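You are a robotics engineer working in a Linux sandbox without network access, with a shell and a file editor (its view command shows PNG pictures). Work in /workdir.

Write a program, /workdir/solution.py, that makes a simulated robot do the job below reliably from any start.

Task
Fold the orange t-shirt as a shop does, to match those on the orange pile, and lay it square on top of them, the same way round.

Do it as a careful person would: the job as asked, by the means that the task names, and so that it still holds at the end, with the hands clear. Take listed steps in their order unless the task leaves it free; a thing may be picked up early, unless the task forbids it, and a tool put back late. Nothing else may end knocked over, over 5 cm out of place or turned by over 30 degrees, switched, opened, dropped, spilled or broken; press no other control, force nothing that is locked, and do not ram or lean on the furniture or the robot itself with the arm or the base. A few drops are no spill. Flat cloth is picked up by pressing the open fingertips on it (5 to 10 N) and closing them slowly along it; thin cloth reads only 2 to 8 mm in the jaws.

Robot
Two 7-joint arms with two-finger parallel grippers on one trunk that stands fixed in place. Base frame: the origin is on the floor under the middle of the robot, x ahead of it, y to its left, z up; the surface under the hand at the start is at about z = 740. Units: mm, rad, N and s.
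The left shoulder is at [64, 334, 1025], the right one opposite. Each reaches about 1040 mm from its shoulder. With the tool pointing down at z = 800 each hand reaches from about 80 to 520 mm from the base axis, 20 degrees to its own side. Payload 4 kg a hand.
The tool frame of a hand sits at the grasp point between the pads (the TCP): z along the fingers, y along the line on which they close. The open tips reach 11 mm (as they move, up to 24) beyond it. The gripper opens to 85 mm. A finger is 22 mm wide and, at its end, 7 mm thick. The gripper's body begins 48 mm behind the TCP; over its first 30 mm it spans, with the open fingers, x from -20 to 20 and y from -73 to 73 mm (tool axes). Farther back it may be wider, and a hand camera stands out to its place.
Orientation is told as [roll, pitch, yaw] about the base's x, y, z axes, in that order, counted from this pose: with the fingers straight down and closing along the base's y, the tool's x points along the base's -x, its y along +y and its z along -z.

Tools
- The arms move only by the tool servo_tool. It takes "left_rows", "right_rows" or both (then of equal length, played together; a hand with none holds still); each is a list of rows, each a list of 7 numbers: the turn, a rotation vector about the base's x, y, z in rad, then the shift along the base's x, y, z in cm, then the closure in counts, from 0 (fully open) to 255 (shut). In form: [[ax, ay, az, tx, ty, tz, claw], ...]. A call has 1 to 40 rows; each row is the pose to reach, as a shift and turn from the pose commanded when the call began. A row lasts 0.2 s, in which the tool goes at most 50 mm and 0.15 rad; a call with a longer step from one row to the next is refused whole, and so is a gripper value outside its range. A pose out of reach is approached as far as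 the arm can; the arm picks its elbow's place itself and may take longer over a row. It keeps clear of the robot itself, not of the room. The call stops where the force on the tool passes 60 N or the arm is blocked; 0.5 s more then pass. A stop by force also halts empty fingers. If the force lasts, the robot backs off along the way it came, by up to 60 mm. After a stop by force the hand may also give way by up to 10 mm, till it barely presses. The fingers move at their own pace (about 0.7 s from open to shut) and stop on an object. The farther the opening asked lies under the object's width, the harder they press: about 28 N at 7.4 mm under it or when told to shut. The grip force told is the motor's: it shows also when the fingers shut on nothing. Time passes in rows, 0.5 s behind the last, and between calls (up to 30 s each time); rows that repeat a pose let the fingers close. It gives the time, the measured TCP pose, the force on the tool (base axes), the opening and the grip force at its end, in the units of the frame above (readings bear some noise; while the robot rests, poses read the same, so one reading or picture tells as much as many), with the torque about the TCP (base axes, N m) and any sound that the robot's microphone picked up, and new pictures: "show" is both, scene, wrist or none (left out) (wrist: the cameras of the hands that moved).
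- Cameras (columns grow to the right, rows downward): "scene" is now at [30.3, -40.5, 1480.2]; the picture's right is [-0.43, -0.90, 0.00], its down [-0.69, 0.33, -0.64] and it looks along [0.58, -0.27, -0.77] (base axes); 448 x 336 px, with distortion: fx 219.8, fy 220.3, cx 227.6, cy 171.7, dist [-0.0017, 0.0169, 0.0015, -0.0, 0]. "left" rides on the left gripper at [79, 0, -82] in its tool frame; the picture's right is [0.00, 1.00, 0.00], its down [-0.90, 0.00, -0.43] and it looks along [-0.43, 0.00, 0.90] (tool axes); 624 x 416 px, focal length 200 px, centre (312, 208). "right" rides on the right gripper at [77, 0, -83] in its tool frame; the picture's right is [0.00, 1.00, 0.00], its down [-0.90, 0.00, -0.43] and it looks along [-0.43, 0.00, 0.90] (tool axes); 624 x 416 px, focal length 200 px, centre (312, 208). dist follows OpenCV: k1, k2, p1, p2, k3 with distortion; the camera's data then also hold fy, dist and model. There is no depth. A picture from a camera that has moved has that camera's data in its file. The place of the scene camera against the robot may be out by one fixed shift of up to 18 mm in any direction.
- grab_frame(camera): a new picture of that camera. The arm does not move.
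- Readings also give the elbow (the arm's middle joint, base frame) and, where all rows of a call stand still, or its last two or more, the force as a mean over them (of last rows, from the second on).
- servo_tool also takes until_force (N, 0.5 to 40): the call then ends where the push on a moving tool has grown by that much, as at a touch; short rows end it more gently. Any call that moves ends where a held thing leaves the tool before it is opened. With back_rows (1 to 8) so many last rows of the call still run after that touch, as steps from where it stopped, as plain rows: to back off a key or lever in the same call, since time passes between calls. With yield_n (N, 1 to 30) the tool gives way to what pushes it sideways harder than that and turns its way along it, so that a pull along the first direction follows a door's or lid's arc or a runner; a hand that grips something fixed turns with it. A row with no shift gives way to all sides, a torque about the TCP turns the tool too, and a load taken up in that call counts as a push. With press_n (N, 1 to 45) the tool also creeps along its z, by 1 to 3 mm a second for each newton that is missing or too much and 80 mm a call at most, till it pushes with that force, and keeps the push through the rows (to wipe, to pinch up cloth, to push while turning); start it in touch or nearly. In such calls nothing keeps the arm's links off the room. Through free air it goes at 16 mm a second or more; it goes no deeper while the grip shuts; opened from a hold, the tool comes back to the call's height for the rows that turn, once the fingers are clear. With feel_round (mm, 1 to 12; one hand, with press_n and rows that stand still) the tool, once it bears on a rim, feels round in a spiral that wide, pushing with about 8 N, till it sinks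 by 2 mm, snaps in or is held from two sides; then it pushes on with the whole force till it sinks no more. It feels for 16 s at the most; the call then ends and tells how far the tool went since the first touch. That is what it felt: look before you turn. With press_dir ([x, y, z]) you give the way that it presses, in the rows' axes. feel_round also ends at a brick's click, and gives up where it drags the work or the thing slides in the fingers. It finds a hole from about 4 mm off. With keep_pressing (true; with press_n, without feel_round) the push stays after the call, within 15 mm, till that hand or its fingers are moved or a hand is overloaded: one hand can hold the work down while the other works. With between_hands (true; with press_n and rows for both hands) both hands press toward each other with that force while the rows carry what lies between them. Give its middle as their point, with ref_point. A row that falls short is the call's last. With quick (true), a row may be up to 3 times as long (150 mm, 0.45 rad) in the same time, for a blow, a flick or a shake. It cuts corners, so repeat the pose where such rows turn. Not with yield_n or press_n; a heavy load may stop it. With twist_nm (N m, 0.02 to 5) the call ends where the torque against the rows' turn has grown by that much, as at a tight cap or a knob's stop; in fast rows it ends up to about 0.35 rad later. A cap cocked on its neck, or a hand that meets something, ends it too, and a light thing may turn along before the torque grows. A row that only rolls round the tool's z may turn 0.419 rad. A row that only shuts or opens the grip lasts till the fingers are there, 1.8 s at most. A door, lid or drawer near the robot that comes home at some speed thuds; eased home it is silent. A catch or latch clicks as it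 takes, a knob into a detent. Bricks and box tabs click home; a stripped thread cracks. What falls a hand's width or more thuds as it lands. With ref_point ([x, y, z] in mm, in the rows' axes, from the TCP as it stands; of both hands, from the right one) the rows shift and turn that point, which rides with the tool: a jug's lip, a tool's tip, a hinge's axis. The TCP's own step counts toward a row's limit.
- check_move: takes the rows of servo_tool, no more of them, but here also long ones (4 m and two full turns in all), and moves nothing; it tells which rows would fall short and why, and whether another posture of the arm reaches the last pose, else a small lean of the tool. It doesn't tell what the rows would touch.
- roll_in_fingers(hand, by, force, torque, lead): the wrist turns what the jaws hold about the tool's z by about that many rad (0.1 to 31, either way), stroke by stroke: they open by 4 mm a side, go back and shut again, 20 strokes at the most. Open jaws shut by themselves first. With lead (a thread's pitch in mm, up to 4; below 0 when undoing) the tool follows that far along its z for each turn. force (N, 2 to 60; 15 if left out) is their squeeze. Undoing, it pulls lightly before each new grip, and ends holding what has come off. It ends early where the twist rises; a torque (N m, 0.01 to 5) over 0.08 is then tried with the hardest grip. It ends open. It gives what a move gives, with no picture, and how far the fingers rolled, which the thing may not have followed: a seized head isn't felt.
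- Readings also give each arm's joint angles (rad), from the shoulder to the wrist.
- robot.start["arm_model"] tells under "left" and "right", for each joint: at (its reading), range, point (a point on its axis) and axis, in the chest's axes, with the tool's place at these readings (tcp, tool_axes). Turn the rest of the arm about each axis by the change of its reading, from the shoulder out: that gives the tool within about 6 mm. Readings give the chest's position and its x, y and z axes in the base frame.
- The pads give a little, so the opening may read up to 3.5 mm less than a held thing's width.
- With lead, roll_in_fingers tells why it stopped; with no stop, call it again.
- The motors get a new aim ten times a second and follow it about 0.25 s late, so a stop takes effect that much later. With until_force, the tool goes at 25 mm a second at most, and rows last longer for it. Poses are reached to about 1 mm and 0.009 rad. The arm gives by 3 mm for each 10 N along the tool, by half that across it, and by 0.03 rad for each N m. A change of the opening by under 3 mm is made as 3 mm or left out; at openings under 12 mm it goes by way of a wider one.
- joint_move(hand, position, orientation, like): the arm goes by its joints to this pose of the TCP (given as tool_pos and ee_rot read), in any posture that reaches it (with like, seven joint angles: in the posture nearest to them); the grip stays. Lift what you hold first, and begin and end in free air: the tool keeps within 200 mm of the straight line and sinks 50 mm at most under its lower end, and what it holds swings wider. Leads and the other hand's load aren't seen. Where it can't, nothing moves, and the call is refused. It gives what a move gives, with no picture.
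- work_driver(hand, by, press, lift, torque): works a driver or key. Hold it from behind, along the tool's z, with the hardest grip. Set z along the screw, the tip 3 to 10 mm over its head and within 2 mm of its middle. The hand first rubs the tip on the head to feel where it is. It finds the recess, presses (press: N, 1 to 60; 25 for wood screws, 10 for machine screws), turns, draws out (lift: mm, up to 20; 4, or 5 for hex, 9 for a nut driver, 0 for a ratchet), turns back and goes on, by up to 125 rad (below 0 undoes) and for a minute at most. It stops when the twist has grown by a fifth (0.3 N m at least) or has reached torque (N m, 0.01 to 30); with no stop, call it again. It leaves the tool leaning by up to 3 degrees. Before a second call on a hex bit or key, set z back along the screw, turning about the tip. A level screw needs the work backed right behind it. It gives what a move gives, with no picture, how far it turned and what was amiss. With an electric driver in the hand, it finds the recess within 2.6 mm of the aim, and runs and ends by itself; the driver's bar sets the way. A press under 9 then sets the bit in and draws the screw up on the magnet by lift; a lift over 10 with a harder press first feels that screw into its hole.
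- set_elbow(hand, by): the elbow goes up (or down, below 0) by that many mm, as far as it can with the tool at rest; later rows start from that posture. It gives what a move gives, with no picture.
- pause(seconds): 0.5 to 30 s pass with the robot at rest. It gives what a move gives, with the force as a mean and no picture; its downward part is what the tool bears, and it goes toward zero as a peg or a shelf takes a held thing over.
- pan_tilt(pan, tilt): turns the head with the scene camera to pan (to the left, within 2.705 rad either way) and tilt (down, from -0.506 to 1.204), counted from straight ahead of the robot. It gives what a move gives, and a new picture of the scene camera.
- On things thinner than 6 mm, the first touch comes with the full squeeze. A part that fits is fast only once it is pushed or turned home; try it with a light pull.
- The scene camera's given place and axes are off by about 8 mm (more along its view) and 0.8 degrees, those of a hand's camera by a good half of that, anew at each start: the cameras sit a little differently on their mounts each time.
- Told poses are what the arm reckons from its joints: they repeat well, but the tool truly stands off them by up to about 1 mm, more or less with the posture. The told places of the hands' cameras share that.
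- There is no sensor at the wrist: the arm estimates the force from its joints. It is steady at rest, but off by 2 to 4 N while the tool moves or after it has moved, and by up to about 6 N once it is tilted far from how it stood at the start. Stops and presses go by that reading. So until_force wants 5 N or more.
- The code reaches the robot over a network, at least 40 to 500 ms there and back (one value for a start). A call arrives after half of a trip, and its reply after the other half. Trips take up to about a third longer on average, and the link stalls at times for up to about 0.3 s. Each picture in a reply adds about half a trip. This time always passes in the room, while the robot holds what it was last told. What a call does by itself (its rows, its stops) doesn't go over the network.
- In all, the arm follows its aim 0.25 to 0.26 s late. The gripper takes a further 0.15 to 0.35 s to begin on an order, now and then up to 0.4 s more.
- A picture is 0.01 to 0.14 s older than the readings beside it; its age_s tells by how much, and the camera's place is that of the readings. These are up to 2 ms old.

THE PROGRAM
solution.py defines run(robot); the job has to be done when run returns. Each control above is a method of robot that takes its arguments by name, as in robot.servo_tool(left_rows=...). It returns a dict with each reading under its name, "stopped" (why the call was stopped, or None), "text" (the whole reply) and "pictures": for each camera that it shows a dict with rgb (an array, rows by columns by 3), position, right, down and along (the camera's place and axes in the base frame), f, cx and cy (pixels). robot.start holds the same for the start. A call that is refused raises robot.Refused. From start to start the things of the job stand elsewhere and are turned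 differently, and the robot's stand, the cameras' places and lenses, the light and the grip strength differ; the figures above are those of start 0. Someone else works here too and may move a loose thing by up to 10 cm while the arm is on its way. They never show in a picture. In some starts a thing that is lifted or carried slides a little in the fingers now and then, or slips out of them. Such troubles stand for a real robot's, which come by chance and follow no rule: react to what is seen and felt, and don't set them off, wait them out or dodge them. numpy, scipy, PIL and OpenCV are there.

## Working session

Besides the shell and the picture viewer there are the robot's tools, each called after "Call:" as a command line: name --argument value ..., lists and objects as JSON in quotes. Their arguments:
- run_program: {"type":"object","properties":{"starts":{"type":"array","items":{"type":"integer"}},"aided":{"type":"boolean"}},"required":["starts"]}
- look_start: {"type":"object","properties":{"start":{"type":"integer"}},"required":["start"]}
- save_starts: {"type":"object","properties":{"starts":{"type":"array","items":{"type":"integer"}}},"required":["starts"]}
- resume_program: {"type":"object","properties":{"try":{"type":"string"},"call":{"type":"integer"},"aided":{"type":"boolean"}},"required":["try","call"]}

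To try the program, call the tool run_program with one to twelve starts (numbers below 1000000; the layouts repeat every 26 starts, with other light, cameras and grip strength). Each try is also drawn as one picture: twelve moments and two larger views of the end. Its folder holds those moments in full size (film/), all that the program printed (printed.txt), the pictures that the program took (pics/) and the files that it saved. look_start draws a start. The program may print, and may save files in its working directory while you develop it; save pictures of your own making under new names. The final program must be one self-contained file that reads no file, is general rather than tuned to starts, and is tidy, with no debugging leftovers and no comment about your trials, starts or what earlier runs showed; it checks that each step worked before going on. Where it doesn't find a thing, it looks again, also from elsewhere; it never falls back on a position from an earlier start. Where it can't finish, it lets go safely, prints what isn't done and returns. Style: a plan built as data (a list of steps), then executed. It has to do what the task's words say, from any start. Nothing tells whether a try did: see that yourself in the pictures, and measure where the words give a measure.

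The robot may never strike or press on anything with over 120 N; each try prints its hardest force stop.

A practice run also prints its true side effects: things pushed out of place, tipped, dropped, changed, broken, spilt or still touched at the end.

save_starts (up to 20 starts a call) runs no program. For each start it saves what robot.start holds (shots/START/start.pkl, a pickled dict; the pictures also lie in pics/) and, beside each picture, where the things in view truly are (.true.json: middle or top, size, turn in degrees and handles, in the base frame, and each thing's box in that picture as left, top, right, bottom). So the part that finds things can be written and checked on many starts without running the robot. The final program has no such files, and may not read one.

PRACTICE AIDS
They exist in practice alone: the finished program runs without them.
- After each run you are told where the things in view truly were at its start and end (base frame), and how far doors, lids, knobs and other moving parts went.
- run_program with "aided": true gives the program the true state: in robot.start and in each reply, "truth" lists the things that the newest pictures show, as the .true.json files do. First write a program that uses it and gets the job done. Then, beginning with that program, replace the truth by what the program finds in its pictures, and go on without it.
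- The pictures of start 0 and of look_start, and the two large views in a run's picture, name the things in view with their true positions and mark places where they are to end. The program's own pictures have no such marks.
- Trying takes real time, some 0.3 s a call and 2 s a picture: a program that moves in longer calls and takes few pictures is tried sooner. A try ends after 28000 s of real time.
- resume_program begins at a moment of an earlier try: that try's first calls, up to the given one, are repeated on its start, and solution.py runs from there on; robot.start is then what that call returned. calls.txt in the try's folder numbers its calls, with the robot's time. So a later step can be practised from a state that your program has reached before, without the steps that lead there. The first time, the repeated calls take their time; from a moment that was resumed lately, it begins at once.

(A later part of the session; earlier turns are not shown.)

```bash
cd /workdir; cat dev/e5h.py dev/e5.py dev/dbg.py dev/mk.sh; cat dev/mock.py; ls runs
```

```text
def T():
    t = _TRUTH['shirt']; return np.array(t['own_corners'])[:, :2], np.array(t['neck'][:2])
def view(xc, yc, w=560, z=400):
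    return {h: Aim(above((xc - 60, yc + SIDE[h] * w / 2), z), 0., vec(20, 0), gap=OPEN) for h in HANDS}
def run(robot):
    A = Arms(robot); _note(robot.start)
    G = {LEFT: Grip(vec(795, 222), toward(33), 1., 50), RIGHT: Grip(vec(618, 235), toward(168), 1., 45)}
    print(contact_aims(G))
    pinch(A, G)
    a0 = dict(A.aim)
    print({h: (round(A.aim[h].yaw), A.aim[h].lean.round()) for h in HANDS})
    def pair(dx, dy, z, firm=False):
        return {h: replace(a0[h], tip=above(a0[h].tip[:2] + vec(dx, dy), z), firm=firm) for h in HANDS}
    A.move({'speed': 250, **pair(-30, -110, 170)}, pair(-100, -260, 380), {'rows': 4}, show='scene')
    A.move({'speed': 200, **pair(-100, -300, 300)}, {'speed': 200, **pair(-100, -170, 170)}, {'speed': 200, **pair(-100, -40, 40, True)}, {'speed': 100, **pair(-100, -20, 7, True)}, show='both')
    A.holding = set()
    up = {h: replace(A.aim[h], tip=A.tip(h) + np.append(G[h].out, 0) * 22.5, gap=45.) for h in HANDS}
    A.move({'ramp': True, 'rows': 4, **up}, {'rows': 2}, {'speed': 150, **{h: replace(up[h], tip=up[h].tip + 60 * UP) for h in HANDS}}, view(600, 100, 500), show='both')
# ---- development logging
import time as _time
_T0 = _time.time(); _TRUTH = {}
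def _note(r):
    for t in r.get('truth', []) or []:
        if 'neck' in t: _TRUTH['shirt'] = t
def _tr():
    t = _TRUTH.get('shirt')
    if t: print('      T', np.array(t['own_corners']).astype(int).tolist(), 'neck', np.array(t['neck']).astype(int).tolist(), 'open', t['lies_open'], 'top', t['top_z'])
_review = Arms.review
def _dbg_review(self, hands, may_stop):
    import sys
    l = self.reading; f = sys._getframe(2); name = f.f_code.co_name
    print('[%4.0f|%5.1f] %-10s' % (_time.time() - _T0, l['time'], name[:10]), *['%s%s F%s g%.1f' % (h[0], np.round(l[h + '_tool_pos']).astype(int).tolist(), np.round(l[h + '_force']).astype(int).tolist(), self.gap(h)) for h in hands], ('STOP ' + str(l['stopped'])[:70]) if l['stopped'] else '', sorted(l.get('pictures') or []) and 'pic' or '')
    for h in hands:
        if (self.miss(h) > 12 and not may_stop) or h + ' hand out of reach' in l['text']: print('   SHORT', h, round(self.miss(h)), l[h + '_joint angles'], [x[55:200] for x in l['text'].split('\n') if 'short' in x and x.startswith(h)])
    if l.get('pictures'): _note(l); _tr()
    return _review(self, hands, may_stop)
Arms.review = _dbg_review
_raise = Arms.settle
def _dbg_raise(self, *a):
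    t = self.reading['time']; e = [self.reading[h + '_elbow'] for h in HANDS]; _raise(self, *a)
    if self.reading['time'] > t: print('      elbows %.1f s' % (self.reading['time'] - t), np.round(e).astype(int).tolist(), '->', np.round([self.reading[h + '_elbow'] for h in HANDS]).astype(int).tolist())
Arms.settle = _dbg_raise
#!/bin/bash
cd /workdir; cat src/a_head.py src/b_arms.py src/c_moves.py dev/dbg.py "$@" > solution.py
import sys,pickle,json,glob,numpy as np,importlib.util
from scipy.spatial.transform import Rotation as Rot
sys.path.insert(0,'/workdir/dev')
from kin import Arm
RD=np.diag([-1.,1,-1])
class Refused(Exception): pass
class Mock:
    Refused=Refused
    def __init__(s,n):
        s.start=pickle.load(open(f'/workdir/shots/{n}/start.pkl','rb'))
        s.start['truth']=[t for f in glob.glob(f'/workdir/shots/{n}/pics/*.true.json') for t in json.load(open(f))['things']]
        s.arm={h:Arm(h) for h in('left','right')}; s.q={h:np.array(s.start[h+'_joint angles']) for h in s.arm}; s.t=0; s.gap={h:85. for h in s.arm}
    def reply(s):
        d=dict(s.start); d['time']=s.t; d['text']=''
        for h in s.arm:
            p,R,_,_=s.arm[h].fk(s.q[h]); d[h+'_tool_pos']=p.tolist(); d[h+'_ee_rot']=Rot.from_matrix(R@RD).as_euler('xyz').tolist(); d[h+'_joint angles']=s.q[h].round(2).tolist(); d[h+'_finger_gap']=s.gap[h]; d[h+'_elbow']=s.arm[h].fk(s.q[h])[2][3].tolist()
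        return d
    def skel(s,h):
        p,R,P,A=s.arm[h].fk(s.q[h]); pts=[P[1],P[3],P[5],p-40*R[:,2]]; return np.vstack([np.linspace(a,b,10) for a,b in zip(pts,pts[1:])])
    def servo_tool(s,quick=False,**k):
        S={}
        for h in s.arm:
            rows=k.get(h+'_rows')
            if not rows: continue
            assert len(rows)<=40; n=len(rows)
            p0,R0,_,_=s.arm[h].fk(s.q[h]); prev=np.zeros(7); mx=0
            for i,r in enumerate(rows):
                r=np.array(r,float); f=3 if quick else 1
                assert np.linalg.norm(r[3:6]-prev[3:6])<=5*f and (Rot.from_rotvec(r[:3])*Rot.from_rotvec(prev[:3]).inv()).magnitude()<=.15*f,(i,r,prev)
                assert 0<=r[6]<=255
                prev=r; q,e=s.arm[h].ik(p0+10*r[3:6],Rot.from_rotvec(r[:3]).as_matrix()@R0,s.q[h])
                mx=max(mx,np.abs(q-s.q[h]).max()/.2); s.q[h]=q; S.setdefault(h,[]).append(s.skel(h))
                if e>3: print('   MOCK short',h,i,round(e),(p0+10*r[3:6]).round(),q.round(2))
            if mx>1.6: print('   MOCK joint speed',h,round(mx,2))
            s.gap[h]=max(4,85*(1-r[6]/255))
        s.t+=n*.2+.85
        from scipy.spatial.distance import cdist
        if len(S)==2: 
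            dm=min(cdist(a,b).min() for a,b in zip(S['left'],S['right']))
        else:
            o=[h for h in s.arm if h not in S][0]; ok=s.skel(o); dm=min(cdist(a,ok).min() for a in list(S.values())[0])
        if dm<175: print('   MOCK arms near',round(dm))
        return s.reply()
    def joint_move(s,hand,position,orientation,like):
        s.q[hand],e=s.arm[hand].ik(np.array(position),Rot.from_euler('xyz',orientation).as_matrix()@RD,like,100)
        if e>3: print('   MOCK joint_move short',e)
        s.t+=4; return s.reply()
    def set_elbow(s,hand,by):
        p,R,_,_=s.arm[hand].fk(s.q[hand]); s.q[hand]=s.arm[hand].ik(p,R,s.m.posture(hand,p+24*R[:,2],R)[0])[0]; s.t+=2; return s.reply()
    def grab_frame(s,**k): s.t+=.5; return s.reply()
    pan_tilt=pause=grab_frame
if __name__=='__main__':
    sp=importlib.util.spec_from_file_location('sol','/workdir/solution.py'); m=importlib.util.module_from_spec(sp); sp.loader.exec_module(m)
    for n in sys.argv[1:]:
        k=Mock(int(n.split(':')[0]))
        if ':' in n:
            for h,sg,y in (('left',1,362),('right',-1,-102)):
                ax=m.tool_axes(-sg*90,(0,-sg*15)); q=m.posture(h,np.array([600,y,1190.]),ax)[0]; k.q[h]=q
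            k.start=k.reply()
        k.m=m; m.run(k)
002_start1
004_start7
005_start16
005_start21
005_start7
006_start21
007_start21
008_start21
009_start21
010_start21
011_start21
012_start21
013_start21
014_start21
015_start21
016_start21
017_start21
018_start21
019_start21
020_start21
021_start21
022_start21
023_start21
```

```bash
cd /workdir; cat dev/off.py dev/t1.py dev/mv.py dev/mont.py; cat dev/kin.py; ls shots/0 shots/0/*; cat shots/0/pics/000_scene.true.json | head -80
```

```text
import sys,json,pickle,glob,cv2,numpy as np,time
sys.path.insert(0,'/workdir/dev')
from mont import mont
exec(''.join(open(f'/workdir/src/{f}.py').read() for f in ['a_head','c_sight','d_shapes']))
def load(f):
    p=json.load(open(f[:-3]+'json')); p={k:(np.array(v) if isinstance(v,list) else v) for k,v in p.items()}; p['rgb']=cv2.imread(f)[:,:,::-1]; return p
def nofix(): return {c:np.zeros(6) for c in CAMERAS}
def views(run,n,fx,cams=CAMERAS):
    return [View(c,load(f),fx) for c in cams for f in glob.glob(f'/workdir/runs/{run}/pics/{n:03d}_{c}.png')]
def draw(t,items=(),k=1):
    num=0;den=1e-6
    for v in t.views:
        w,rgb,c,tb=v.from_above(t.grid,v.rgb,v.cloth,v.table); w=(w*(c+tb+.01*(rgb.sum(-1)>0)))**2; num=num+rgb*w[...,None]; den=den+w
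    im=(num/(den[...,None]+1e-12))[:,:,::-1].astype('u1').copy()
    def px(p): return np.round((np.atleast_2d(p)[:,:2]-t.low)/PIXEL)[:,::-1].astype(np.int32)
    for kind,p,col in items:
        if kind=='poly': cv2.polylines(im,[px(p)],True,col,1)
        if kind=='dots':
            for q in px(p): im[np.clip(q[1],0,im.shape[0]-1),np.clip(q[0],0,im.shape[1]-1)]=col
        if kind=='ring':
            for q in px(p): cv2.circle(im,tuple(map(int,q)),5,col,1)
    return im[::-1,::-1].copy()
exec(open('/workdir/dev/off.py').read())
fx=nofix(); st=pickle.load(open('shots/21/start.pkl','rb'))
V=[View(c,st['pictures'][c],fx) for c in ('left','right')]+views('011_start21',39,fx)
lo,hi=vec(270,-760),vec(1090,860)
for k in range(2):
    t=time.time(); calibrate(V,fx,lo,hi); print(round(time.time()-t,2),{c:(f[:3].round(1).tolist(),np.degrees(f[3:]).round(2).tolist()) for c,f in fx.items()})
fx2=nofix(); V2=[View(c,st['pictures'][c],fx2) for c in ('left','right')]+views('021_start21',66,fx2); calibrate(V2,fx2,lo,hi);calibrate(V2,fx2,lo,hi)
print({c:(f[:3].round(1).tolist(),np.degrees(f[3:]).round(2).tolist()) for c,f in fx2.items()})
F=[]
pile=np.array([[516+a,-412+b,z] for a in(-196,196) for b in(-153,153) for z in (740,779)],float)
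for run,n,cams in [('011_start21',39,CAMERAS),('011_start21',39,['scene']),('011_start21',39,['left']),('011_start21',39,['right']),('006_start21',28,CAMERAS),('006_start21',21,CAMERAS),('007_start21',43,CAMERAS),('011_start21',42,CAMERAS)]:
    t0=time.time(); v=views(run,n,fx,cams); t=TopView(v,lo,hi,3,pile); p=t.pieces()[0]; t1=time.time()
    fr,sc=SHIRT.fit(p.edge,Frame(p.centre-SHIRT.middle,0),180,180); t2=time.time()
    print(run,n,cams,'open %.2f'%(p.area/SHIRT.area),fr.origin.round(1),round(fr.angle,1),'score %.2f'%sc,'ink %.3f'%ink(v,fr),'t %.2f %.2f'%(t1-t0,t2-t1))
    F.append(draw(t,[('poly',fr.place(SHIRT.polygon),(255,0,0)),('dots',p.edge,(255,255,255)),('ring',[c.point for c in p.corners()],(0,255,255))]))
mont(F,'/tmp/m.png',2,972,492)
"""mv.py cols w h run[,run..] cam:index ..."""
import sys,glob,os,cv2,numpy as np
sys.path.insert(0,'/workdir/dev')
from mont import mont
if os.path.exists('/tmp/m.png'): os.remove('/tmp/m.png')
F=[]
for r in sys.argv[4].split(','):
    for d in sorted(glob.glob(f'/workdir/runs/{r}')):
        for a in sys.argv[5:]:
            c,i=a.split(':'); fs=sorted(glob.glob(f'{d}/pics/*_{c}.png')) or sorted(glob.glob(f'{d}/{c}*.png')) or sorted(glob.glob(f'{d}/{c}*.jpg'))
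            try: sel=fs if i=='' else [fs[int(i)]]
            except IndexError: F.append(np.zeros((10,10,3),'u1')); continue
            for f in sel:
                im=cv2.imread(f); k=im.shape[1]/624
                cv2.putText(im,d.split('start')[-1]+' '+os.path.basename(f)[:-4],(3,int(22*k)),0,.7*k,(255,0,0),2); F.append(im)
mont(F,'/tmp/m.png',int(sys.argv[1]),int(sys.argv[2]),int(sys.argv[3]))
import sys,cv2,numpy as np,os
def mont(files,out,cols=3,w=624,h=416):
    ims=[]
    for f in files:
        im=cv2.imread(f) if isinstance(f,str) else f
        s=min(w/im.shape[1],h/im.shape[0]); im=cv2.resize(im,None,fx=s,fy=s,interpolation=cv2.INTER_AREA if s<1 else cv2.INTER_CUBIC)
        c=np.zeros((h,w,3),'u1'); c[:im.shape[0],:im.shape[1]]=im[:h,:w]
        if isinstance(f,str): cv2.putText(c,os.path.basename(f)[:-4],(3,14),0,.5,(255,0,0),2)
        ims.append(c)
    while len(ims)%cols: ims.append(np.zeros((h,w,3),'u1'))
    cv2.imwrite(out,np.vstack([np.hstack(ims[i:i+cols]) for i in range(0,len(ims),cols)]))
if __name__=='__main__':
    mont(sys.argv[4:],'/tmp/m.png',int(sys.argv[1]),int(sys.argv[2]),int(sys.argv[3]))
import numpy as np, pickle
from scipy.spatial.transform import Rotation as Rot
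M=pickle.load(open('/workdir/shots/0/start.pkl','rb'))['arm_model']
CH=np.array([0,0,1024.7])
def rodr(a,t):
    K=np.array([[0,-a[2],a[1]],[a[2],0,-a[0]],[-a[1],a[0],0]]); return np.eye(3)+np.sin(t)*K+(1-np.cos(t))*K@K
class Arm:
    def __init__(s,h):
        m=M[h]; s.at=np.array(m['at']); s.rng=np.array(m['range']); s.pt=np.array(m['point'])+CH; s.ax=np.array(m['axis']); s.ax/=np.linalg.norm(s.ax,axis=1)[:,None]
        s.tcp=np.array(m['tcp'])+CH; s.R=np.array(m['tool_axes']).T
    def fk(s,q):
        R=np.eye(3); t=np.zeros(3); P=[];A=[]
        for i in range(7):
            P.append(R@s.pt[i]+t); A.append(R@s.ax[i])
            Ri=rodr(s.ax[i],q[i]-s.at[i]); t=t+R@(s.pt[i]-Ri@s.pt[i]); R=R@Ri
        return R@s.tcp+t,R@s.R,np.array(P),np.array(A)
    def ik(s,p,R,q,it=40):
        q=np.array(q,float)
        for k in range(it):
            pp,RR,P,A=s.fk(q)
            e=np.r_[p-pp,300*Rot.from_matrix(R@RR.T).as_rotvec()]
            if np.linalg.norm(e)<.2: break
            J=np.vstack([np.cross(A,pp-P).T,300*A.T])
            w=np.clip(np.minimum(q-s.rng[:,0],s.rng[:,1]-q)/.4,.03,1)
            d=w*(J.T@np.linalg.solve((J*w)@J.T+100*np.eye(6),e))
            d*=min(1,.3/np.abs(d).max())
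            q=np.clip(q+d,s.rng[:,0],s.rng[:,1])
        return q,np.linalg.norm(e)
if __name__=='__main__':
    for h in('left','right'):
        a=Arm(h); p,R,P,A=a.fk(np.zeros(7)); print(h,p.round(),R.round(2),P.round(),A.round(2),sep='\n')
shots/0/start.pkl

shots/0:
pics
start.pkl

shots/0/pics:
000_left.json
000_left.png
000_left.true.json
000_right.json
000_right.png
000_right.true.json
000_scene.json
000_scene.png
000_scene.true.json
{"time_s": 0.0, "things": [{"name": "orange t-shirt", "centre": [545.0, -279.0, 781.0], "corners": [[509.0, -387.0, 769.0], [683.0, -308.0, 742.0], [573.0, -163.0, 747.0], [416.0, -211.0, 752.0]], "top_z": 881.0, "own_corners": [[420.0, -210.0, 742.0], [549.0, -261.0, 741.0], [445.0, -338.0, 743.0], [492.0, -188.0, 741.0]], "lies_open": 0.13, "neck": [680.0, -315.0, 749.0], "box": [199, 153, 256, 214]}, {"name": "folded orange t-shirt", "centre": [466.0, -762.0, 769.0], "size": [286.0, 372.0, 20.0], "yaw": -89.0, "tilt": 0, "foot_top_z": [760.0, 779.0], "box": [289, 128, 383, 195]}]}
```

```bash
cd /workdir; cat dev/e1.py dev/e2.py dev/e3.py dev/e4.py | cut -c1-260; for r in 004_start7 005_start21 006_start21 007_start21 011_start21 ; do echo == $r; ls runs/$r; cat runs/$r/printed.txt | cut -c1-200 | head -50; done
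```

```text
def run(robot):
    b = Bot(robot); I = np.eye(3)
    print(robot.start.keys()); print([a for a in dir(robot) if not a.startswith('_')])
    for h,sg in (('left',1),('right',-1)):
        for p in [(600,334*sg,760),(750,334*sg,760),(800,334*sg,760),(400,-250*sg,760),(400,-350*sg,760),(450,0,1400),(450,0,1500)]:
            d=(np.array(p)-b.pos(h))/10
            r=robot.check_move(**{h+'_rows':[[0,0,0,*map(float,d),0]]})
            print(h,p,{k:v for k,v in r.items() if k!='pictures'})
    b.log('checks')
    b.path('look', left=[((520,60,960),I)], right=[((470,-462,1000),I)], show='both')
    print(b.last['text']); print(b.last.keys())
    b.path('look2', left=[((560,60,930),ry(25))], right=[((540,-462,900),ry(25))], show='wrist')
    b.path('over', left=[((450,60,930),I)], right=[((400,-400,1100),I)])
    b.path('down', left=[((450,60,840),I)], show='wrist')
    b.path('shut', left=[(None,None,255)], show='wrist')
    b.path('lift', left=[((450,60,1100),I)], show='both')
    b.path('lift', left=[((500,100,1450),ry(-80))], right=[((400,-450,1150),rx(70)@rz(90))], show='both')
    b.last = robot.pause(seconds=3); b.log('pause')
    b.grab('scene','right')
TZ = 740.
def pinch(b, h, xy, close_deg, gap=45., depth=2.5, z0=TZ, lift=60, show=None):
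    phi = heading_to(h, xy); p = at(xy, z0 + tip_reach(gap) - depth)
    R = tool_axes(phi, 0, wrap(close_deg - (phi + 90), 180))
    if not comfortable(h, p + 70 * UP, R):
        t = easy_tilt(h, p + 70 * UP); R = tool_axes(phi, t)
        p = at(xy, z0 - depth + 11 * math.sin(math.radians(t))) - tip_reach(gap) * R[:, 2]
    b.go('down', {h: (p + 70 * UP, R), 'claw': {h: claw_for(gap)}}, {h: (p + 12 * UP, R), 'speed': 200}, {h: (p, R), 'speed': 40}, show=show)
    b.go('shut', {'claw': {h: 255}, 'ramp': True, 'rows': 5, h: (p + (24 - tip_reach(gap)) * UP, R)}, {'rows': 3}, {h: (p + lift * UP, R), 'speed': 150}, show=show)

def run(robot):
    b = Bot(robot); T = b.truth
    variant = {427.1: 'neck', 484.6: 'hem', 484.0: 'neck'}[robot.start['left_tool_pos'][0]]
    L, R_ = 'left', 'right'
    b.ready(L, vec(420, 400, 1100)); b.ready(R_, vec(420, -400, 1100))
    b.head((500, 50, 900))
    c = np.array(T['centre'][:2])
    tip = np.array(T['neck'][:2] if variant == 'neck' else T['own_corners'][0][:2])
    d = unit(tip - c)
    pinch(b, L, tip - d * (25 if variant == 'neck' else 15), angle_of(d) + 90, gap=80 if variant == 'neck' else 60, show='wrist')
    Lh = 800 if variant == 'neck' else 930
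    p1 = vec(500, 50, 1150); p2 = vec(480, 0, TZ + Lh + 40); pr = vec(400, -480, 1200)
    b.go('hang', {L: (p1, easy(L, p1, 30))}, {L: (p2, easy(L, p2, 80)), R_: (pr, tool_axes(70, 100))}, {'rows': 3}, show='both')
    p3 = vec(450, -120, TZ + Lh - 80); p4 = vec(450, -120 + Lh - 120, TZ + 120); pr = vec(480, -250, 1080)
    b.go('line', {L: (p3, easy(L, p3, 70))}, {L: (p4, easy(L, p4, 20)), R_: (pr, easy(R_, pr, 20))}, show='both')
    T = b.truth; pts = np.array(T['own_corners'])[:, :2]
    tip = pts[np.argmin(pts[:, 1])]; d = unit(tip - p4[:2])
    pinch(b, R_, tip - d * 20, angle_of(d) + 90, gap=60, show='wrist')
    span = np.linalg.norm(b.pos(L) - b.pos(R_)); print('span', span)
    yc = 130
    def both(x, z, w, least=0):
        pl = vec(x, yc + w / 2, z); pr = vec(x, yc - w / 2, z)
        return {L: (pl, easy(L, pl, least)), R_: (pr, easy(R_, pr, least))}
    b.go('up', both(550, 1100, span - 60, 30), both(600, 1400, span - 60, 60), {'rows': 2}, show='both')
    pl, pr = b.pos(L), b.pos(R_)
    b.go('stretch', {L: (pl + vec(0, 80, 0), None), R_: (pr - vec(0, 80, 0), None), 'speed': 100}, until_force=6, show='both')
    span = np.linalg.norm(b.pos(L) - b.pos(R_)) - 15; print('span', span)
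    b.go('lay', both(850, 1330, span, 60), both(750, 1180, span, 50), both(400, 850, span, 10), {**both(330, 790, span, 0), 'speed': 200})
    b.go('open', {'claw': {L: 100, R_: 100}, 'rows': 4}, both(330, 900, span + 60), {**both(600, 1200, 700, 35), 'claw': {L: 0, R_: 0}}, show='both')
def run(robot):
    b = Bot(robot); T = b.truth
    a, c = np.array(T['own_corners'][0][:2]), np.array(T['own_corners'][1][:2])
    cen = np.array(T['centre'][:2])
    if a[1] < c[1]: a, c = c, a
    tg = {}
    for h, p in ((L_, a), (R_, c)):
        d = unit(p - cen); tg[h] = (p - 22 * d, angle_of(d) + 90)
    pinch(b, tg, show='wrist')
    span = np.linalg.norm(b.pos(L_) - b.pos(R_)); print('span', span)
    yc = 130
    b.go('up', pair(550, 1100, yc, span - 20, 30), pair(650, 1560, yc, span - 20, 70), {'rows': 2}, show='both')
    pl, pr = b.pos(L_), b.pos(R_)
    b.go('stretch', {L_: (pl + vec(0, 80, 0), None), R_: (pr - vec(0, 80, 0), None), 'speed': 100}, until_force=5, show='both')
    span = np.linalg.norm(b.pos(L_) - b.pos(R_)) - 10; print('span', span)
    b.go('lay', pair(900, 1520, yc, span, 70), pair(860, 1380, yc, span, 60), pair(400, 850, yc, span, 10), {**pair(320, 775, yc, span, 0), 'speed': 200})
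    b.go('open', {'claw': {L_: 130, R_: 130}, 'rows': 4}, pair(300, 880, yc, span + 40), {**view_leg(600, yc), 'claw': {L_: 0, R_: 0}}, show='both')
def run(robot):
    b = Bot(robot); yc = 130
    X, Y = vec(1, 0), vec(0, 1)
    a, c = vec(770, -105), vec(305, -78)
    d = along(heading_to(L_, a) + 90)
    pinch(b, {L_: (a, d, .5, None), R_: (c, -Y, .7, None)}, show='wrist', lift=60)
    span = np.linalg.norm(b.pos(L_) - b.pos(R_)); print('span', span)
    b.go('up', pair(560, 1050, 0, span * .7, 20, dx=span * .35), pair(700, 1360, yc, span, 50), {'rows': 2})
    pl, pr = b.pos(L_), b.pos(R_)
    b.go('stretch', {L_: (pl + vec(0, 80, 0), None), R_: (pr - vec(0, 80, 0), None), 'speed': 100}, until_force=5, show='both')
    span = np.linalg.norm(b.pos(L_) - b.pos(R_)) - 15; print('span', span)
    b.go('lay', pair(930, 1330, yc, span, 60, -30), pair(880, 1220, yc, span, 50, -30), pair(460, 830, yc, span, 15, -30), {**pair(360, 778, yc, span, 15, -30), 'speed': 200})
    b.go('open', {'claw': {L_: 160, R_: 160}, 'rows': 3}, {**pair(330, 810, yc, span + 10, 15, -30), 'speed': 100}, pair(330, 900, yc, span, 10, -30), view_leg(520, yc), show='both')
    hem, neck, u, C = frame(b)
    v = perp(u) * np.sign(perp(u)[0])
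    for side in (-1, 1):
        out = v * side
        C = np.array(b.truth['own_corners'])[:, :2]
        H = C[:2][np.argmax(C[:2] @ out)]; S = C[2:][np.argmax(C[2:] @ out)]
        hh, hs = (L_, R_) if H[1] > S[1] else (R_, L_)
        if side < 0: tg = {hh: (H + 22 * u - 28 * out, out, 1., None), hs: (S - 25 * u - 32 * out, out, 1., None)}
        else: tg = {hh: (H + 30 * u - 14 * out, -u, 1., None), hs: (S - 22 * u - 20 * out, u, 1., None)}
        Rs = pinch(b, tg, look='wrist', show='wrist')
        start = {h: t[0] for h, t in tg.items()}
        end = {h: p - 2 * ((p - hem) @ out - 147) * out for h, p in start.items()}
        Re = {h: lean(upright(h, start[h], angle_of(tg[h][1])), out, 25 if side < 0 else 50) for h in tg}
        fold(b, start, end, Rs, Re, .8)
        b.go('view', view_leg(520, yc), show='both')
    h = L_ if hem[1] > neck[1] else R_
    T = b.truth; neck = np.array(T['neck'][:2]); C = np.array(T['own_corners'])[:, :2]; hem = (C[0] + C[1]) / 2
    p = hem + 30 * u
    Rs = pinch(b, {h: (p, -u, 1., None)}, look='wrist', show='wrist')
    line = neck + 18 * u - 378 * u
    e = p + 2 * ((line - p) @ u) * u
    fold(b, {h: p}, {h: e}, Rs, {h: lean(Rs[h], -u, 35)}, .75, zend=26, n=10)
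    b.go('view', view_leg(520, yc), show='both')
== 004_start7
calls.txt
film
film.png
pics
printed.txt
solution.py
dict_keys(['stopped', 'text', 'time', 'left_tool_pos', 'left_ee_rot', 'left_force', 'left_wrist_torque', 'left_finger_gap', 'left_gripper_force', 'left_joint angles', 'left_elbow', 'right_tool_pos', '
['Refused', 'start']
left (600, 334, 760) {'stopped': None, 'text': 'every row is in reach', 'every row is in reach': '', 'truth': [{'name': 'orange t-shirt', 'centre': [449.0, 61.0, 781.0], 'corners': [[450.0, -53.0, 769
left (750, 334, 760) {'stopped': None, 'text': 'every row is in reach', 'every row is in reach': '', 'truth': [{'name': 'orange t-shirt', 'centre': [449.0, 61.0, 781.0], 'corners': [[450.0, -53.0, 769
left (800, 334, 760) {'stopped': None, 'text': 'left hand would fall short: row 1 (row 1: joint 7 at its end (1 is at the shoulder); short by 10.0 mm and 0.0 rad; no clear posture reaches the last pos
left (400, -250, 760) {'stopped': None, 'text': 'left hand would fall short: row 1 (row 1: the arm would meet the other arm; short by 253.0 mm and 0.0 rad; no clear posture reaches the last pose from 
left (400, -350, 760) {'stopped': None, 'text': 'left hand would fall short: row 1 (row 1: the arm would meet the other arm; short by 351.0 mm and 0.0 rad; no clear posture reaches the last pose from 
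left (450, 0, 1400) {'stopped': None, 'text': 'left hand would fall short: row 1 (row 1: joint 6 at its end (1 is at the shoulder); short by 176.0 mm and 0.0 rad; no clear posture reaches the last pos
left (450, 0, 1500) {'stopped': None, 'text': 'left hand would fall short: row 1 (row 1: joint 6 at its end (1 is at the shoulder); short by 271.0 mm and 0.0 rad; no clear posture reaches the last pos
right (600, -334, 760) {'stopped': None, 'text': 'every row is in reach', 'every row is in reach': '', 'truth': [{'name': 'orange t-shirt', 'centre': [449.0, 61.0, 781.0], 'corners': [[450.0, -53.0, 7
right (750, -334, 760) {'stopped': None, 'text': 'every row is in reach', 'every row is in reach': '', 'truth': [{'name': 'orange t-shirt', 'centre': [449.0, 61.0, 781.0], 'corners': [[450.0, -53.0, 7
right (800, -334, 760) {'stopped': None, 'text': 'right hand would fall short: row 1 (row 1: joint 7 at its end (1 is at the shoulder); short by 16.0 mm and 0.0 rad; no clear posture reaches the last 
right (400, 250, 760) {'stopped': None, 'text': 'right hand would fall short: row 1 (row 1: the arm would meet the other arm; short by 242.0 mm and 0.0 rad; no clear posture reaches the last pose from
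right (400, 350, 760) {'stopped': None, 'text': 'right hand would fall short: row 1 (row 1: the arm would meet the other arm; short by 340.0 mm and 0.0 rad; no clear posture reaches the last pose from
right (450, 0, 1400) {'stopped': None, 'text': 'right hand would fall short: row 1 (row 1: joint 6 at its end (1 is at the shoulder); short by 178.0 mm and 0.0 rad; no clear posture reaches the last p
right (450, 0, 1500) {'stopped': None, 'text': 'right hand would fall short: row 1 (row 1: joint 6 at its end (1 is at the shoulder); short by 270.0 mm and 0.0 rad; no clear posture reaches the last p
  14.4 real    0.0 sim checks 
       left [427.1, 171.3, 1059.3] [0.0, -0.002, -0.002] F [0.0, 0.0, 0.0] gap 85.1 0.0
       right [432.9, -154.9, 1074.2] [0.0, 0.002, 0.0] F [0.0, 0.0, 0.0] gap 85.1 0.1
       TRUTH {'name': 'orange t-shirt', 'centre': [449.0, 61.0, 781.0], 'corners': [[450.0, -53.0, 769.0], [589.0, 78.0, 742.0], [439.0, 180.0, 747.0], [305.0, 84.0, 752.0]], 'top_z': 881.0, 'own_corn
  20.5 real    8.2 sim look 
       left [519.8, 60.3, 960.3] [0.0, -0.002, 0.0] F [-1.3, 1.8, 0.5] gap 85.1 0.0
       right [470.8, -460.8, 999.7] [0.002, 0.002, 0.0] F [-1.8, -1.0, 0.1] gap 85.1 0.1
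       TRUTH {'name': 'orange t-shirt', 'centre': [449.0, 61.0, 781.0], 'corners': [[450.0, -53.0, 769.0], [589.0, 78.0, 742.0], [439.0, 180.0, 747.0], [305.0, 84.0, 752.0]], 'top_z': 881.0, 'own_corn
time: 8.2
left_tool_pos: [519.8, 60.3, 960.3]
left_ee_rot: [0.0, -0.002, 0.0]
left_force: [-1.3, 1.8, 0.5]
left_wrist_torque: [-0.31, -0.15, 0.06]
left_finger_gap: 85.1
left_gripper_force: 0.0
left_joint angles: [0.274, 0.644, -0.461, 1.299, 0.284, 1.262, 2.402]
left_elbow: [302.0, 267.9, 1362.9]
right_tool_pos: [470.8, -460.8, 999.7]
right_ee_rot: [0.002, 0.002, 0.0]
right_force: [-1.8, -1.0, 0.1]
right_wrist_torque: [0.22, -0.32, 0.14]
right_finger_gap: 85.1
right_gripper_force: 0.1
right_joint angles: [-0.93, 0.497, -0.949, 1.581, 0.415, 1.281, 3.058]
right_elbow: [171.1, -492.0, 1397.0]
left joints allow a turn about the tool's z of: [1.047, -6.283]
right joints allow a turn about the tool's z of: [6.283, -0.698]
chest position: [-0.0, 0.1, 1024.6]
chest axes: [[1.0, 0.0, 0.0], [0.0, 1.0, 0.0], [0.0, 0.0, 1.0]]
head pan, tilt: [0.511, 1.141]
dict_keys(['stopped', 'text', 'time', 'left_tool_pos', 'left_ee_rot', 'left_force', 'left_wrist_torque', 'left_finger_gap', 'left_gripper_force', 'left_joint angles', 'left_elbow', 'right_tool_pos', '
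  24.5 real   11.3 sim look2 
       left [560.1, 60.3, 929.7] [0.002, 0.438, 0.0] F [-0.9, 1.2, 0.4] gap 85.1 0.0
       right [539.4, -463.4, 900.2] [-0.004, 0.435, -0.001] F [-2.4, -0.2, 0.5] gap 85.1 0.1
== 005_start21
calls.txt
film
film.png
pics
printed.txt
solution.py
[  17|  8.7] ready    l [420, 400, 1100] F[2, 1, 0] g85.2 
[  33| 16.6] ready    r [420, -400, 1100] F[0, 3, -1] g85.2 
[  97| 21.1] down     l [629, 31, 757] F[1, -2, 8] g80.7 
      T [[371, 23, 742], [510, 31, 741], [449, -82, 743], [427, 73, 741]] neck [652, 38, 749] open 0.13 top 880.0
[ 186| 23.8] shut     l [626, 34, 809] F[0, 0, -1] g11.1 
      T [[371, 23, 742], [510, 31, 742], [449, -82, 742], [427, 73, 741]] neck [642, 39, 800] open 0.13 top 885.0
[ 316| 28.8] hang     l [480, 0, 1580] F[-1, 0, 3] g10.5 r [400, -480, 1200] F[-3, -3, -2] g85.2 
      T [[516, -21, 1017], [482, -49, 1040], [547, -11, 1288], [547, 20, 1259]] neck [495, -5, 1597] open 0.07 top 1599.0
[ 421| 33.5] line     l [451, 559, 861] F[2, -1, -1] g9.9 r [480, -250, 1080] F[-1, 0, -1] g85.2 
      T [[443, 89, 742], [472, 69, 743], [438, 322, 742], [381, 405, 741]] neck [469, 574, 856] open 0.23 top 888.0
[ 468| 36.4] down     r [472, 90, 763] F[-4, 0, 10] g61.5 
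      T [[443, 89, 740], [470, 68, 748], [438, 322, 742], [381, 405, 741]] neck [469, 574, 857] open 0.23 top 888.0
[ 532| 39.9] shut     r [471, 89, 817] F[0, 2, -2] g3.3 
      T [[467, 92, 742], [472, 74, 807], [438, 322, 742], [381, 405, 741]] neck [469, 574, 856] open 0.22 top 888.0
span 471.787356761497
[ 598| 43.7] up       l [600, 336, 1400] F[0, -2, 0] g9.9 r [601, -75, 1400] F[-2, -2, -3] g3.3 
      T [[647, 16, 956], [601, -75, 1380], [622, 321, 1092], [607, 394, 1080]] neck [622, 340, 1411] open 0.16 top 1420.0
[ 669| 47.8] stretch  l [600, 410, 1399] F[0, -4, 0] g9.9 r [600, -147, 1399] F[-3, 1, -4] g3.6 STOP stopped in row 5 (right hand): the force on the tool changed by as much as was asked; the commanded
      T [[628, 31, 1000], [601, -147, 1380], [611, 272, 1124], [597, 463, 1076]] neck [622, 415, 1410] open 0.12 top 1420.0
span 542.2003050968297
[ 760| 52.6] lay      l [330, 402, 791] F[2, -2, 2] g9.9 r [330, -143, 790] F[0, 4, 0] g3.3 
[ 821| 56.6] open     l [600, 480, 1200] F[0, -1, 0] g85.2 r [601, -222, 1201] F[-2, 0, -3] g85.2 
      T [[676, 62, 742], [348, -147, 751], [522, 332, 748], [495, 505, 747]] neck [194, 420, 700] open 0.53 top 779.0
== 006_start21
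calls.txt
film
film.png
pics
printed.txt
solution.py
[ 127| 68.0] pinch    l [658, 75, 821] F[0, -1, -1] g4.5 r [350, -125, 820] F[0, 2, 0] g2.7 
      T [[674, 64, 806], [349, -140, 821], [519, 322, 750], [495, 505, 747]] neck [196, 422, 697] open 0.51 top 821.0
span 367.01810582040775
[ 170| 72.0] up       l [650, 304, 1560] F[-1, -1, 2] g4.5 r [650, -44, 1560] F[-2, -1, -4] g2.7 
      T [[671, 303, 1573], [645, -45, 1546], [653, 100, 1046], [717, 322, 1000]] neck [665, 104, 898] open 0.11 top 1579.0
   SHORT left 24 0.01 [0.175, 0.222, 0.632, 0.553, -0.555, 1.223, 0.251] []
   SHORT right 27 0.01 [-2.314, -0.365, -1.787, 0.649, -1.161, 1.157, 0.459] []
[ 200| 75.4] stretch  l [652, 359, 1559] F[1, -4, 1] g3.6 r [650, -97, 1558] F[-1, 1, -5] g3.3 STOP stopped in row 5 (left hand): the force on the tool changed by as much as was asked; the commanded p
      T [[672, 358, 1572], [645, -99, 1545], [605, -42, 1046], [709, 356, 999]] neck [675, 110, 918] open 0.09 top 1578.0
span 446.7042259493556
[ 251| 80.4] lay      l [318, 354, 776] F[2, -4, 0] g3.6 r [319, -95, 777] F[1, 6, -1] g3.3 
[ 299| 85.3] open     l [599, 362, 1201] F[1, 0, -1] g85.2 r [600, -102, 1201] F[-2, 2, -2] g84.9 
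      T [[339, 350, 754], [303, -103, 751], [737, -38, 741], [810, 395, 761]] neck [898, 115, 742] open 0.79 top 771.0
== 007_start21
calls.txt
film
film.png
pics
printed.txt
solution.py
[  42| 90.6] pinch    l [763, -101, 824] F[0, 1, 0] g4.5 r [305, -79, 822] F[-1, 2, 0] g5.1 
      T [[340, 344, 751], [302, -80, 806], [743, -70, 757], [809, 395, 760]] neck [887, 103, 742] open 0.79 top 827.0
span 458.44311533711567
[  85| 94.1] up       l [700, 358, 1360] F[2, 0, 0] g4.5 r [700, -100, 1359] F[-1, 0, -3] g5.1 
   SHORT left 19 0.01 [-0.012, 0.312, 0.344, 0.827, -0.33, 1.173, 0.244] []
   SHORT right 20 0.01 [-2.463, -0.51, -1.85, 0.757, -1.033, 1.37, 0.492] []
[ 124| 97.5] stretch  l [701, 420, 1359] F[1, -3, -1] g3.9 r [700, -160, 1359] F[0, 2, -3] g5.7 STOP stopped in row 5 (right hand): the force on the tool changed by as much as was asked; the commanded
      T [[682, -178, 922], [711, -157, 1346], [700, 408, 1270], [677, 330, 761]] neck [775, 452, 1097] open 0.09 top 1363.0
span 564.5008714402421
   SHORT left 97 1.2 [-0.508, 0.449, -0.358, 2.536, -0.518, -0.325, 0.545] ['left hand out of reach, approached as far as the arm can: row 17 (row 17: joint 4 at its end (1 is at the shoulder); short 
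   SHORT right 87 0.08 [-2.084, -0.77, -2.075, 2.084, -1.244, 0.752, 1.21] ['left hand out of reach, approached as far as the arm can: row 17 (row 17: joint 4 at its end (1 is at the shoulder); short 
[ 174|102.0] lay      l [415, 412, 824] F[2, -3, 0] g3.6 r [467, -154, 818] F[1, 3, 0] g5.1 
   SHORT left 366 1.79 [-0.689, 0.499, -0.597, 2.529, -0.787, -0.4, 0.822] ['left hand out of reach, approached as far as the arm can: row 4 (row 4: joint 4 at its end (1 is at the shoulder); short by
   SHORT right 361 1.14 [-2.066, -0.759, -2.072, 2.108, -1.25, 0.74, 1.225] ['left hand out of reach, approached as far as the arm can: row 4 (row 4: joint 4 at its end (1 is at the shoulder); short b
[ 201|104.3] open     l [415, 414, 824] F[2, -1, 0] g31.5 r [459, -154, 818] F[0, 2, -2] g31.2 
      T [[844, -151, 742], [487, -147, 749], [450, 400, 752], [834, 341, 741]] neck [609, 504, 742] open 0.87 top 767.0
   len 655 hem 357 span 389
[ 228|108.9] down     l [462, 375, 765] F[-1, -1, 11] g45.9 r [491, -124, 763] F[-1, 2, 6] g56.1 
      T [[844, -151, 742], [479, -143, 756], [451, 402, 748], [834, 341, 741]] neck [609, 504, 742] open 0.87 top 766.0
[ 269|111.7] shut     l [485, 377, 787] F[0, 0, -1] g4.5 r [513, -123, 786] F[-3, 3, -1] g4.5 
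      T [[844, -152, 742], [514, -144, 771], [480, 402, 769], [834, 341, 741]] neck [611, 506, 742] open 0.81 top 790.0
[ 307|113.9] fold     l [471, 376, 778] F[1, -1, 2] g4.5 r [528, -122, 777] F[-1, 3, 1] g4.5 
      T [[845, -151, 742], [523, -143, 764], [458, 400, 763], [830, 341, 741]] neck [592, 502, 742] open 0.81 top 782.0
[ 342|116.5] free     l [441, 374, 888] F[1, 0, 1] g30.3 r [559, -119, 887] F[0, 3, 2] g30.3 
[ 362|120.3] view     l [520, 359, 1170] F[-1, 0, 0] g84.9 r [520, -100, 1170] F[-2, 1, -3] g84.9 
      T [[845, -151, 742], [516, -149, 763], [457, 402, 760], [830, 341, 741]] neck [593, 503, 742] open 0.81 top 783.0
   SHORT left 109 0.18 [-0.065, 1.049, -0.113, 0.728, -3.063, -1.213, -3.054] ['left hand out of reach, approached as far as the arm can: row 8 (row 8: joint 5, 7 at its end (1 is at the shoulder); sh
   SHORT right 68 0.01 [-2.69, -1.372, -1.723, 0.499, -1.372, 1.398, 0.129] ['left hand out of reach, approached as far as the arm can: row 8 (row 8: joint 5, 7 at its end (1 is at the shoulder); shor
[ 370|123.1] down     l [779, 342, 867] F[0, 0, -1] g44.7 r [824, -145, 831] F[-2, 1, -1] g44.7 
      T [[845, -151, 742], [516, -149, 763], [457, 402, 760], [830, 341, 741]] neck [593, 503, 742] open 0.81 top 783.0
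   SHORT left 79 0.18 [-0.065, 1.065, -0.115, 0.719, -3.061, -1.206, -3.056] ['left hand out of reach, approached as far as the arm can: row 1 (row 1: joint 5, 7 at its end (1 is at the shoulder); sho
   SHORT right 31 0.01 [-2.679, -1.389, -1.733, 0.52, -1.382, 1.372, 0.136] ['left hand out of reach, approached as far as the arm can: row 1 (row 1: joint 5, 7 at its end (1 is at the shoulder); shor
[ 374|124.5] shut     l [782, 342, 859] F[1, -1, -1] g33.6 r [824, -140, 815] F[-2, 1, -2] g33.9 
      T [[845, -151, 742], [516, -149, 763], [457, 402, 760], [830, 341, 741]] neck [593, 503, 742] open 0.81 top 783.0
   SHORT left 114 0.74 [-0.063, 1.066, -0.113, 0.721, -3.061, -1.203, -3.065] ['left hand out of reach, approached as far as the arm can: row 1 (row 1: joint 5, 7 at its end (1 is at the shoulder); sh
   SHORT right 54 0.56 [-2.613, -1.405, -1.733, 0.637, -1.396, 1.3, 0.195] ['left hand out of reach, approached as far as the arm can: row 1 (row 1: joint 5, 7 at its end (1 is at the shoulder); short
[ 379|125.8] fold     l [782, 342, 858] F[0, -1, -1] g0.0 r [821, -132, 800] F[0, 1, -2] g0.0 
      T [[845, -151, 742], [516, -149, 763], [457, 402, 760], [830, 341, 741]] neck [593, 503, 742] open 0.81 top 783.0
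   SHORT left 101 0.7 [-0.073, 1.011, -0.12, 0.859, -3.058, -1.079, -3.063] ['left hand out of reach, approached as far as the arm can: row 4 (row 4: joint 5, 7 at its end (1 is at the shoulder); shor
   SHORT right 106 0.49 [-2.515, -1.388, -1.744, 0.86, -1.447, 1.194, 0.332] ['left hand out of reach, approached as far as the arm can: row 4 (row 4: joint 5, 7 at its end (1 is at the shoulder); sho
[ 384|127.9] free     l [777, 342, 855] F[0, 0, 0] g30.0 r [812, -131, 800] F[-1, 2, -1] g30.0 
[ 391|130.2] view     l [520, 360, 1169] F[1, 0, 0] g85.2 r [519, -100, 1170] F[-1, 1, -2] g85.2 
      T [[845, -151, 742], [516, -149, 763], [457, 402, 760], [830, 341, 741]] neck [593, 503, 742] open 0.81 top 783.0
[ 405|133.4] down     r [681, -142, 764] F[-3, 1, 6] g45.9 
      T [[845, -151, 742], [516, -149, 763], [457, 402, 760], [830, 341, 741]] neck [593, 503, 742] open 0.81 top 783.0
[ 438|136.1] shut     r [677, -120, 787] F[0, 2, -2] g3.6 
      T [[837, -152, 743], [520, -149, 760], [457, 402, 760], [830, 341, 741]] neck [593, 503, 742] open 0.8 top 783.0
[ 494|140.8] fold     r [613, 406, 780] F[-2, -2, -3] g3.6 
      T [[639, 331, 770], [699, 185, 768], [457, 402, 759], [830, 341, 741]] neck [593, 503, 742] open 0.45 top 804.0
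[ 530|144.4] free     r [611, 435, 888] F[-1, 0, -4] g29.7 
== 011_start21
calls.txt
film
film.png
pics
printed.txt
solution.py
[  56| 90.2] pinch      l[824, 353, 787] F[-1, 1, 3] g2.1 r[314, 324, 788] F[-3, 0, -2] g6.0  
[  99| 94.6] run        l[507, 343, 1411] F[0, 0, 0] g2.1 r[504, -145, 1383] F[-1, 2, -4] g4.5  
[ 130| 97.9] run        l[508, 396, 1410] F[1, -6, -1] g2.1 r[504, -196, 1383] F[-1, 7, -2] g4.8 STOP stopped in row 4 (right hand): the force on the tool changed by as muc pic
      T [[547, -200, 1361], [519, -224, 957], [536, 246, 814], [480, 323, 1317]] neck [518, 407, 1150] open 0.11 top 1397.0
S 581.864304161486
[ 177|102.5] run        l[887, 389, 892] F[1, -4, 0] g2.1 r[851, -190, 854] F[-2, 6, -2] g4.8  pic
      T [[887, -195, 823], [475, -215, 742], [408, 268, 741], [836, 325, 806]] neck [725, 426, 742] open 0.78 top 879.0
axis 88.19750830560626 [ 704.39748206 -228.67590169] 688.026889009434
[ 195|104.2] run        l[728, 395, 781] F[1, -5, 0] g2.1 r[771, -186, 782] F[-2, 6, -1] g4.8  pic
      T [[806, -191, 750], [475, -215, 742], [408, 268, 741], [749, 325, 743]] neck [725, 426, 742] open 0.67 top 784.0
[ 231|109.4] release    l[536, 464, 1134] F[2, -1, 0] g85.2 r[538, -184, 1131] F[-1, 1, -2] g84.9  pic
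      T [[782, -188, 752], [475, -215, 742], [408, 268, 741], [745, 317, 745]] neck [726, 425, 742] open 0.67 top 791.0
[ 251|114.2] pinch      l[440, 254, 791] F[0, 0, -1] g4.5 r[505, -194, 787] F[-2, 2, -3] g3.3  
[ 273|116.6] run        l[708, 247, 786] F[1, 1, 0] g4.5 r[622, -198, 783] F[0, 3, 1] g3.3  pic
      T [[782, -188, 752], [620, -217, 758], [707, 259, 752], [745, 317, 745]] neck [725, 424, 742] open 0.46 top 791.0
[ 309|121.6] release    l[536, 463, 1134] F[0, 0, 0] g85.2 r[539, -184, 1131] F[-1, 1, 0] g85.2  pic
      T [[782, -188, 752], [632, -221, 752], [707, 257, 757], [745, 317, 745]] neck [725, 424, 742] open 0.46 top 791.0
```

View /workdir/start0/pics/000_scene.png

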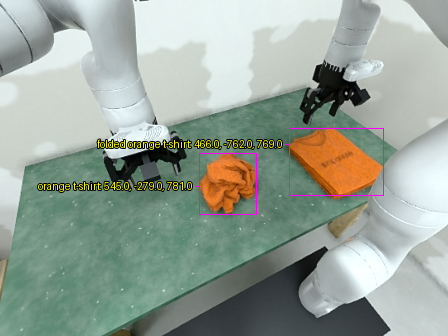

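```bash
cd /workdir; for r in 005_start7 005_start16 005_start21 006_start21 008_start21 009_start21 010_start21 011_start21 ; do echo $r $(ls runs/$r/pics | grep png | sed 's/.png//' | tr '\n' ' '); done; sed -n '/^def run/,$p' runs/011_start21/solution.py; sed -n '/^def run/,$p' runs/021_start21/solution.py; sed -n '/^def run/,$p' runs/022_start21/solution.py
```

```text
005_start7 000_left 000_right 000_scene 005_scene 006_left 007_left 009_left 009_right 009_scene 010_left 010_right 010_scene 011_right 012_right 014_left 014_right 014_scene 015_left 015_right 015_scene 018_left 018_right 018_scene
005_start16 000_left 000_right 000_scene 005_scene 006_left 007_left 009_left 009_right 009_scene 010_left 010_right 010_scene 011_right 012_right 014_left 014_right 014_scene 015_left 015_right 015_scene 018_left 018_right 018_scene
005_start21 000_left 000_right 000_scene 005_scene 006_left 007_left 009_left 009_right 009_scene 010_left 010_right 010_scene 011_right 012_right 014_left 014_right 014_scene 015_left 015_right 015_scene 017_left 017_right 017_scene
006_start21 021_left 021_right 021_scene 022_left 022_right 024_left 024_right 024_scene 025_left 025_right 025_scene 028_left 028_right 028_scene
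008_start21 032_left 032_right 032_scene
009_start21 032_left 032_right 032_scene 034_scene 035_scene 036_left 036_right 036_scene
010_start21 036_scene 037_scene 038_scene 039_scene
011_start21 032_left 032_right 032_scene 036_scene 037_scene 038_scene 039_left 039_right 039_scene 041_scene 042_left 042_right 042_scene
def run(robot):
    A = Arms(robot); _note(robot.start)
    yc = 100
    pinch(A, {LEFT: Grip(vec(832, 338), unit(vec(.9, .45)), .8, 40), RIGHT: Grip(vec(314, 335), -X, .7, 40)})
    def pair(x, z, dz=15, dx=0, lean=30, yaw=None):
        w = math.sqrt(S * S - 4 * dz * dz - 4 * dx * dx)
        return {LEFT: Aim(above((x + dx, yc + w / 2), z + dz), yaw, vec(lean, 0)), RIGHT: Aim(above((x - dx, yc - w / 2), z - dz), yaw, vec(lean, 0))}
    S = 490
    A.move({LEFT: Aim(above((760, 380), 250)), RIGHT: Aim(above((400, 160), 250))}, pair(540, 520, 15, 80, 30, 0.), pair(520, 640, 15, 0, 50, 0.))
    A.move({'speed': 100, **{h: replace(A.aim[h], tip=A.tip(h) + vec(0, 70 * SIDE[h], 0)) for h in HANDS}}, until_force=8, show='scene')
    S = norm(A.tip(LEFT) - A.tip(RIGHT)) - 10; print('S', S)
    A.move(pair(370, 630), pair(360, 540), pair(500, 320), pair(680, 160, 15, 10), {'speed': 300, **pair(880, 110, 20, 20)}, show='scene')
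    C, N = T(); Hn = C[np.argmin(C[:2, 0])]
    u = toward(bearing(N - Hn) + math.degrees(math.atan2(232, 655))); v = -perp(u); hem = N - 655 * u
    print('axis', bearing(u), hem, norm(N - Hn))
    legs = {}
    for h, vg in ((LEFT, 275), (RIGHT, 213)):
        p = A.tip(h)[:2]; at = lambda w: p + (w - (p - hem) @ v) * v; r = vg - 143
        legs[h] = [Aim(above(at(143), r * .9), None, 30 * v), Aim(above(at(143 - .6 * r), r * .65), None, 30 * v), Aim(above(at(143 - r), 16), None, 40 * v)]
    A.move({'speed': 250, **legs}, show='scene')
    release(A, {h: -v for h in HANDS}, view(600, yc + 40), show='both')
    C, N = T(); Hn = C[np.argmin(C[:2, 0])]; Sn = C[2 + np.argmin(C[2:, 0])]
    grips = {RIGHT: Grip(Hn + 25 * u + 28 * v, -v, 1.), LEFT: Grip(Sn - 15 * u + 35 * v, -v, 1.)}
    pinch(A, grips)
    legs = {}
    for h, g in grips.items():
        d = -143 - (g.point - hem) @ v
        legs[h] = arc(g.point, g.point + 2 * d * v, .8 * d, 18)
    A.move({'speed': 250, **legs}, show='scene')
    release(A, {h: v for h in HANDS}, view(600, yc + 40), show='both')
def run(robot):
    A = Arms(robot); _note(robot.start)
    G = {LEFT: Grip(vec(803, 250), Y, 1., 80), RIGHT: Grip(vec(622, 243), toward(105), 1., 76)}
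    print(contact_aims(G))
    pinch(A, G)
    print({h: (round(A.aim[h].yaw), A.aim[h].lean.round()) for h in HANDS})
    w = 184; y0 = {h: round(A.aim[h].yaw / 180) * 180 for h in HANDS}
    def pair(x, y, z, a=90., lean=(0, 0)):
        return {h: Aim(above(vec(x, y) + SIDE[h] * w / 2 * toward(a), z), y0[h] + a, vec(*lean)) for h in HANDS}
    xn = 514 - 186; yp = -275
    A.move({'speed': 250, **pair(700, 150, 170, 5)}, pair(640, 50, 380, 45), pair(480, -130, 390, 85), pair(xn - 30, yp, 375), {'rows': 4}, show='scene')
    A.move({'speed': 200, **pair(xn - 20, yp, 310)}, {'speed': 200, **pair(xn + 150, yp, 190)}, show='scene')
    A.move({'speed': 200, **pair(xn + 285, yp, 66)}, show='both')
    print({h: (round(A.aim[h].yaw), A.aim[h].lean.round()) for h in HANDS})
    A.holding = set()
    A.move({'rows': 3, **{h: Aim(gap=35.) for h in HANDS}}, {'speed': 120, **pair(xn + 390, yp, 62)}, pair(xn + 400, yp, 160), view(560, yp, 400), show='both')
def run(robot):
    A = Arms(robot); _note(robot.start)
    G = {LEFT: Grip(vec(795, 235), X, 1., 45), RIGHT: Grip(vec(618, 235), -X, 1., 45)}
    print(contact_aims(G))
    pinch(A, G)
    a0 = dict(A.aim)
    print({h: (round(A.aim[h].yaw), A.aim[h].lean.round()) for h in HANDS})
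    def pair(dx, dy, z, firm=False):
        return {h: replace(a0[h], tip=above(a0[h].tip[:2] + vec(dx, dy), z), firm=firm) for h in HANDS}
    A.move({'speed': 250, **pair(-30, -110, 170)}, pair(-100, -260, 380), {'rows': 4}, show='scene')
    A.move({'speed': 200, **pair(-100, -300, 300)}, {'speed': 200, **pair(-100, -170, 170)}, {'speed': 200, **pair(-100, -40, 40, True)}, {'speed': 100, **pair(-100, -20, 7, True)}, show='both')
    A.holding = set()
    up = {h: replace(A.aim[h], tip=A.tip(h) + np.append(G[h].out, 0) * 22.5, gap=45.) for h in HANDS}
    A.move({'ramp': True, 'rows': 4, **up}, {'rows': 2}, {'speed': 150, **{h: replace(up[h], tip=up[h].tip + 60 * UP) for h in HANDS}}, view(600, 100, 500), show='both')
```

```bash
cd /workdir; python dev/mv.py 3 620 420 '005_start7,005_start16,005_start21' left:-1 right:-1 scene:-1
```

```text
(no output)
```

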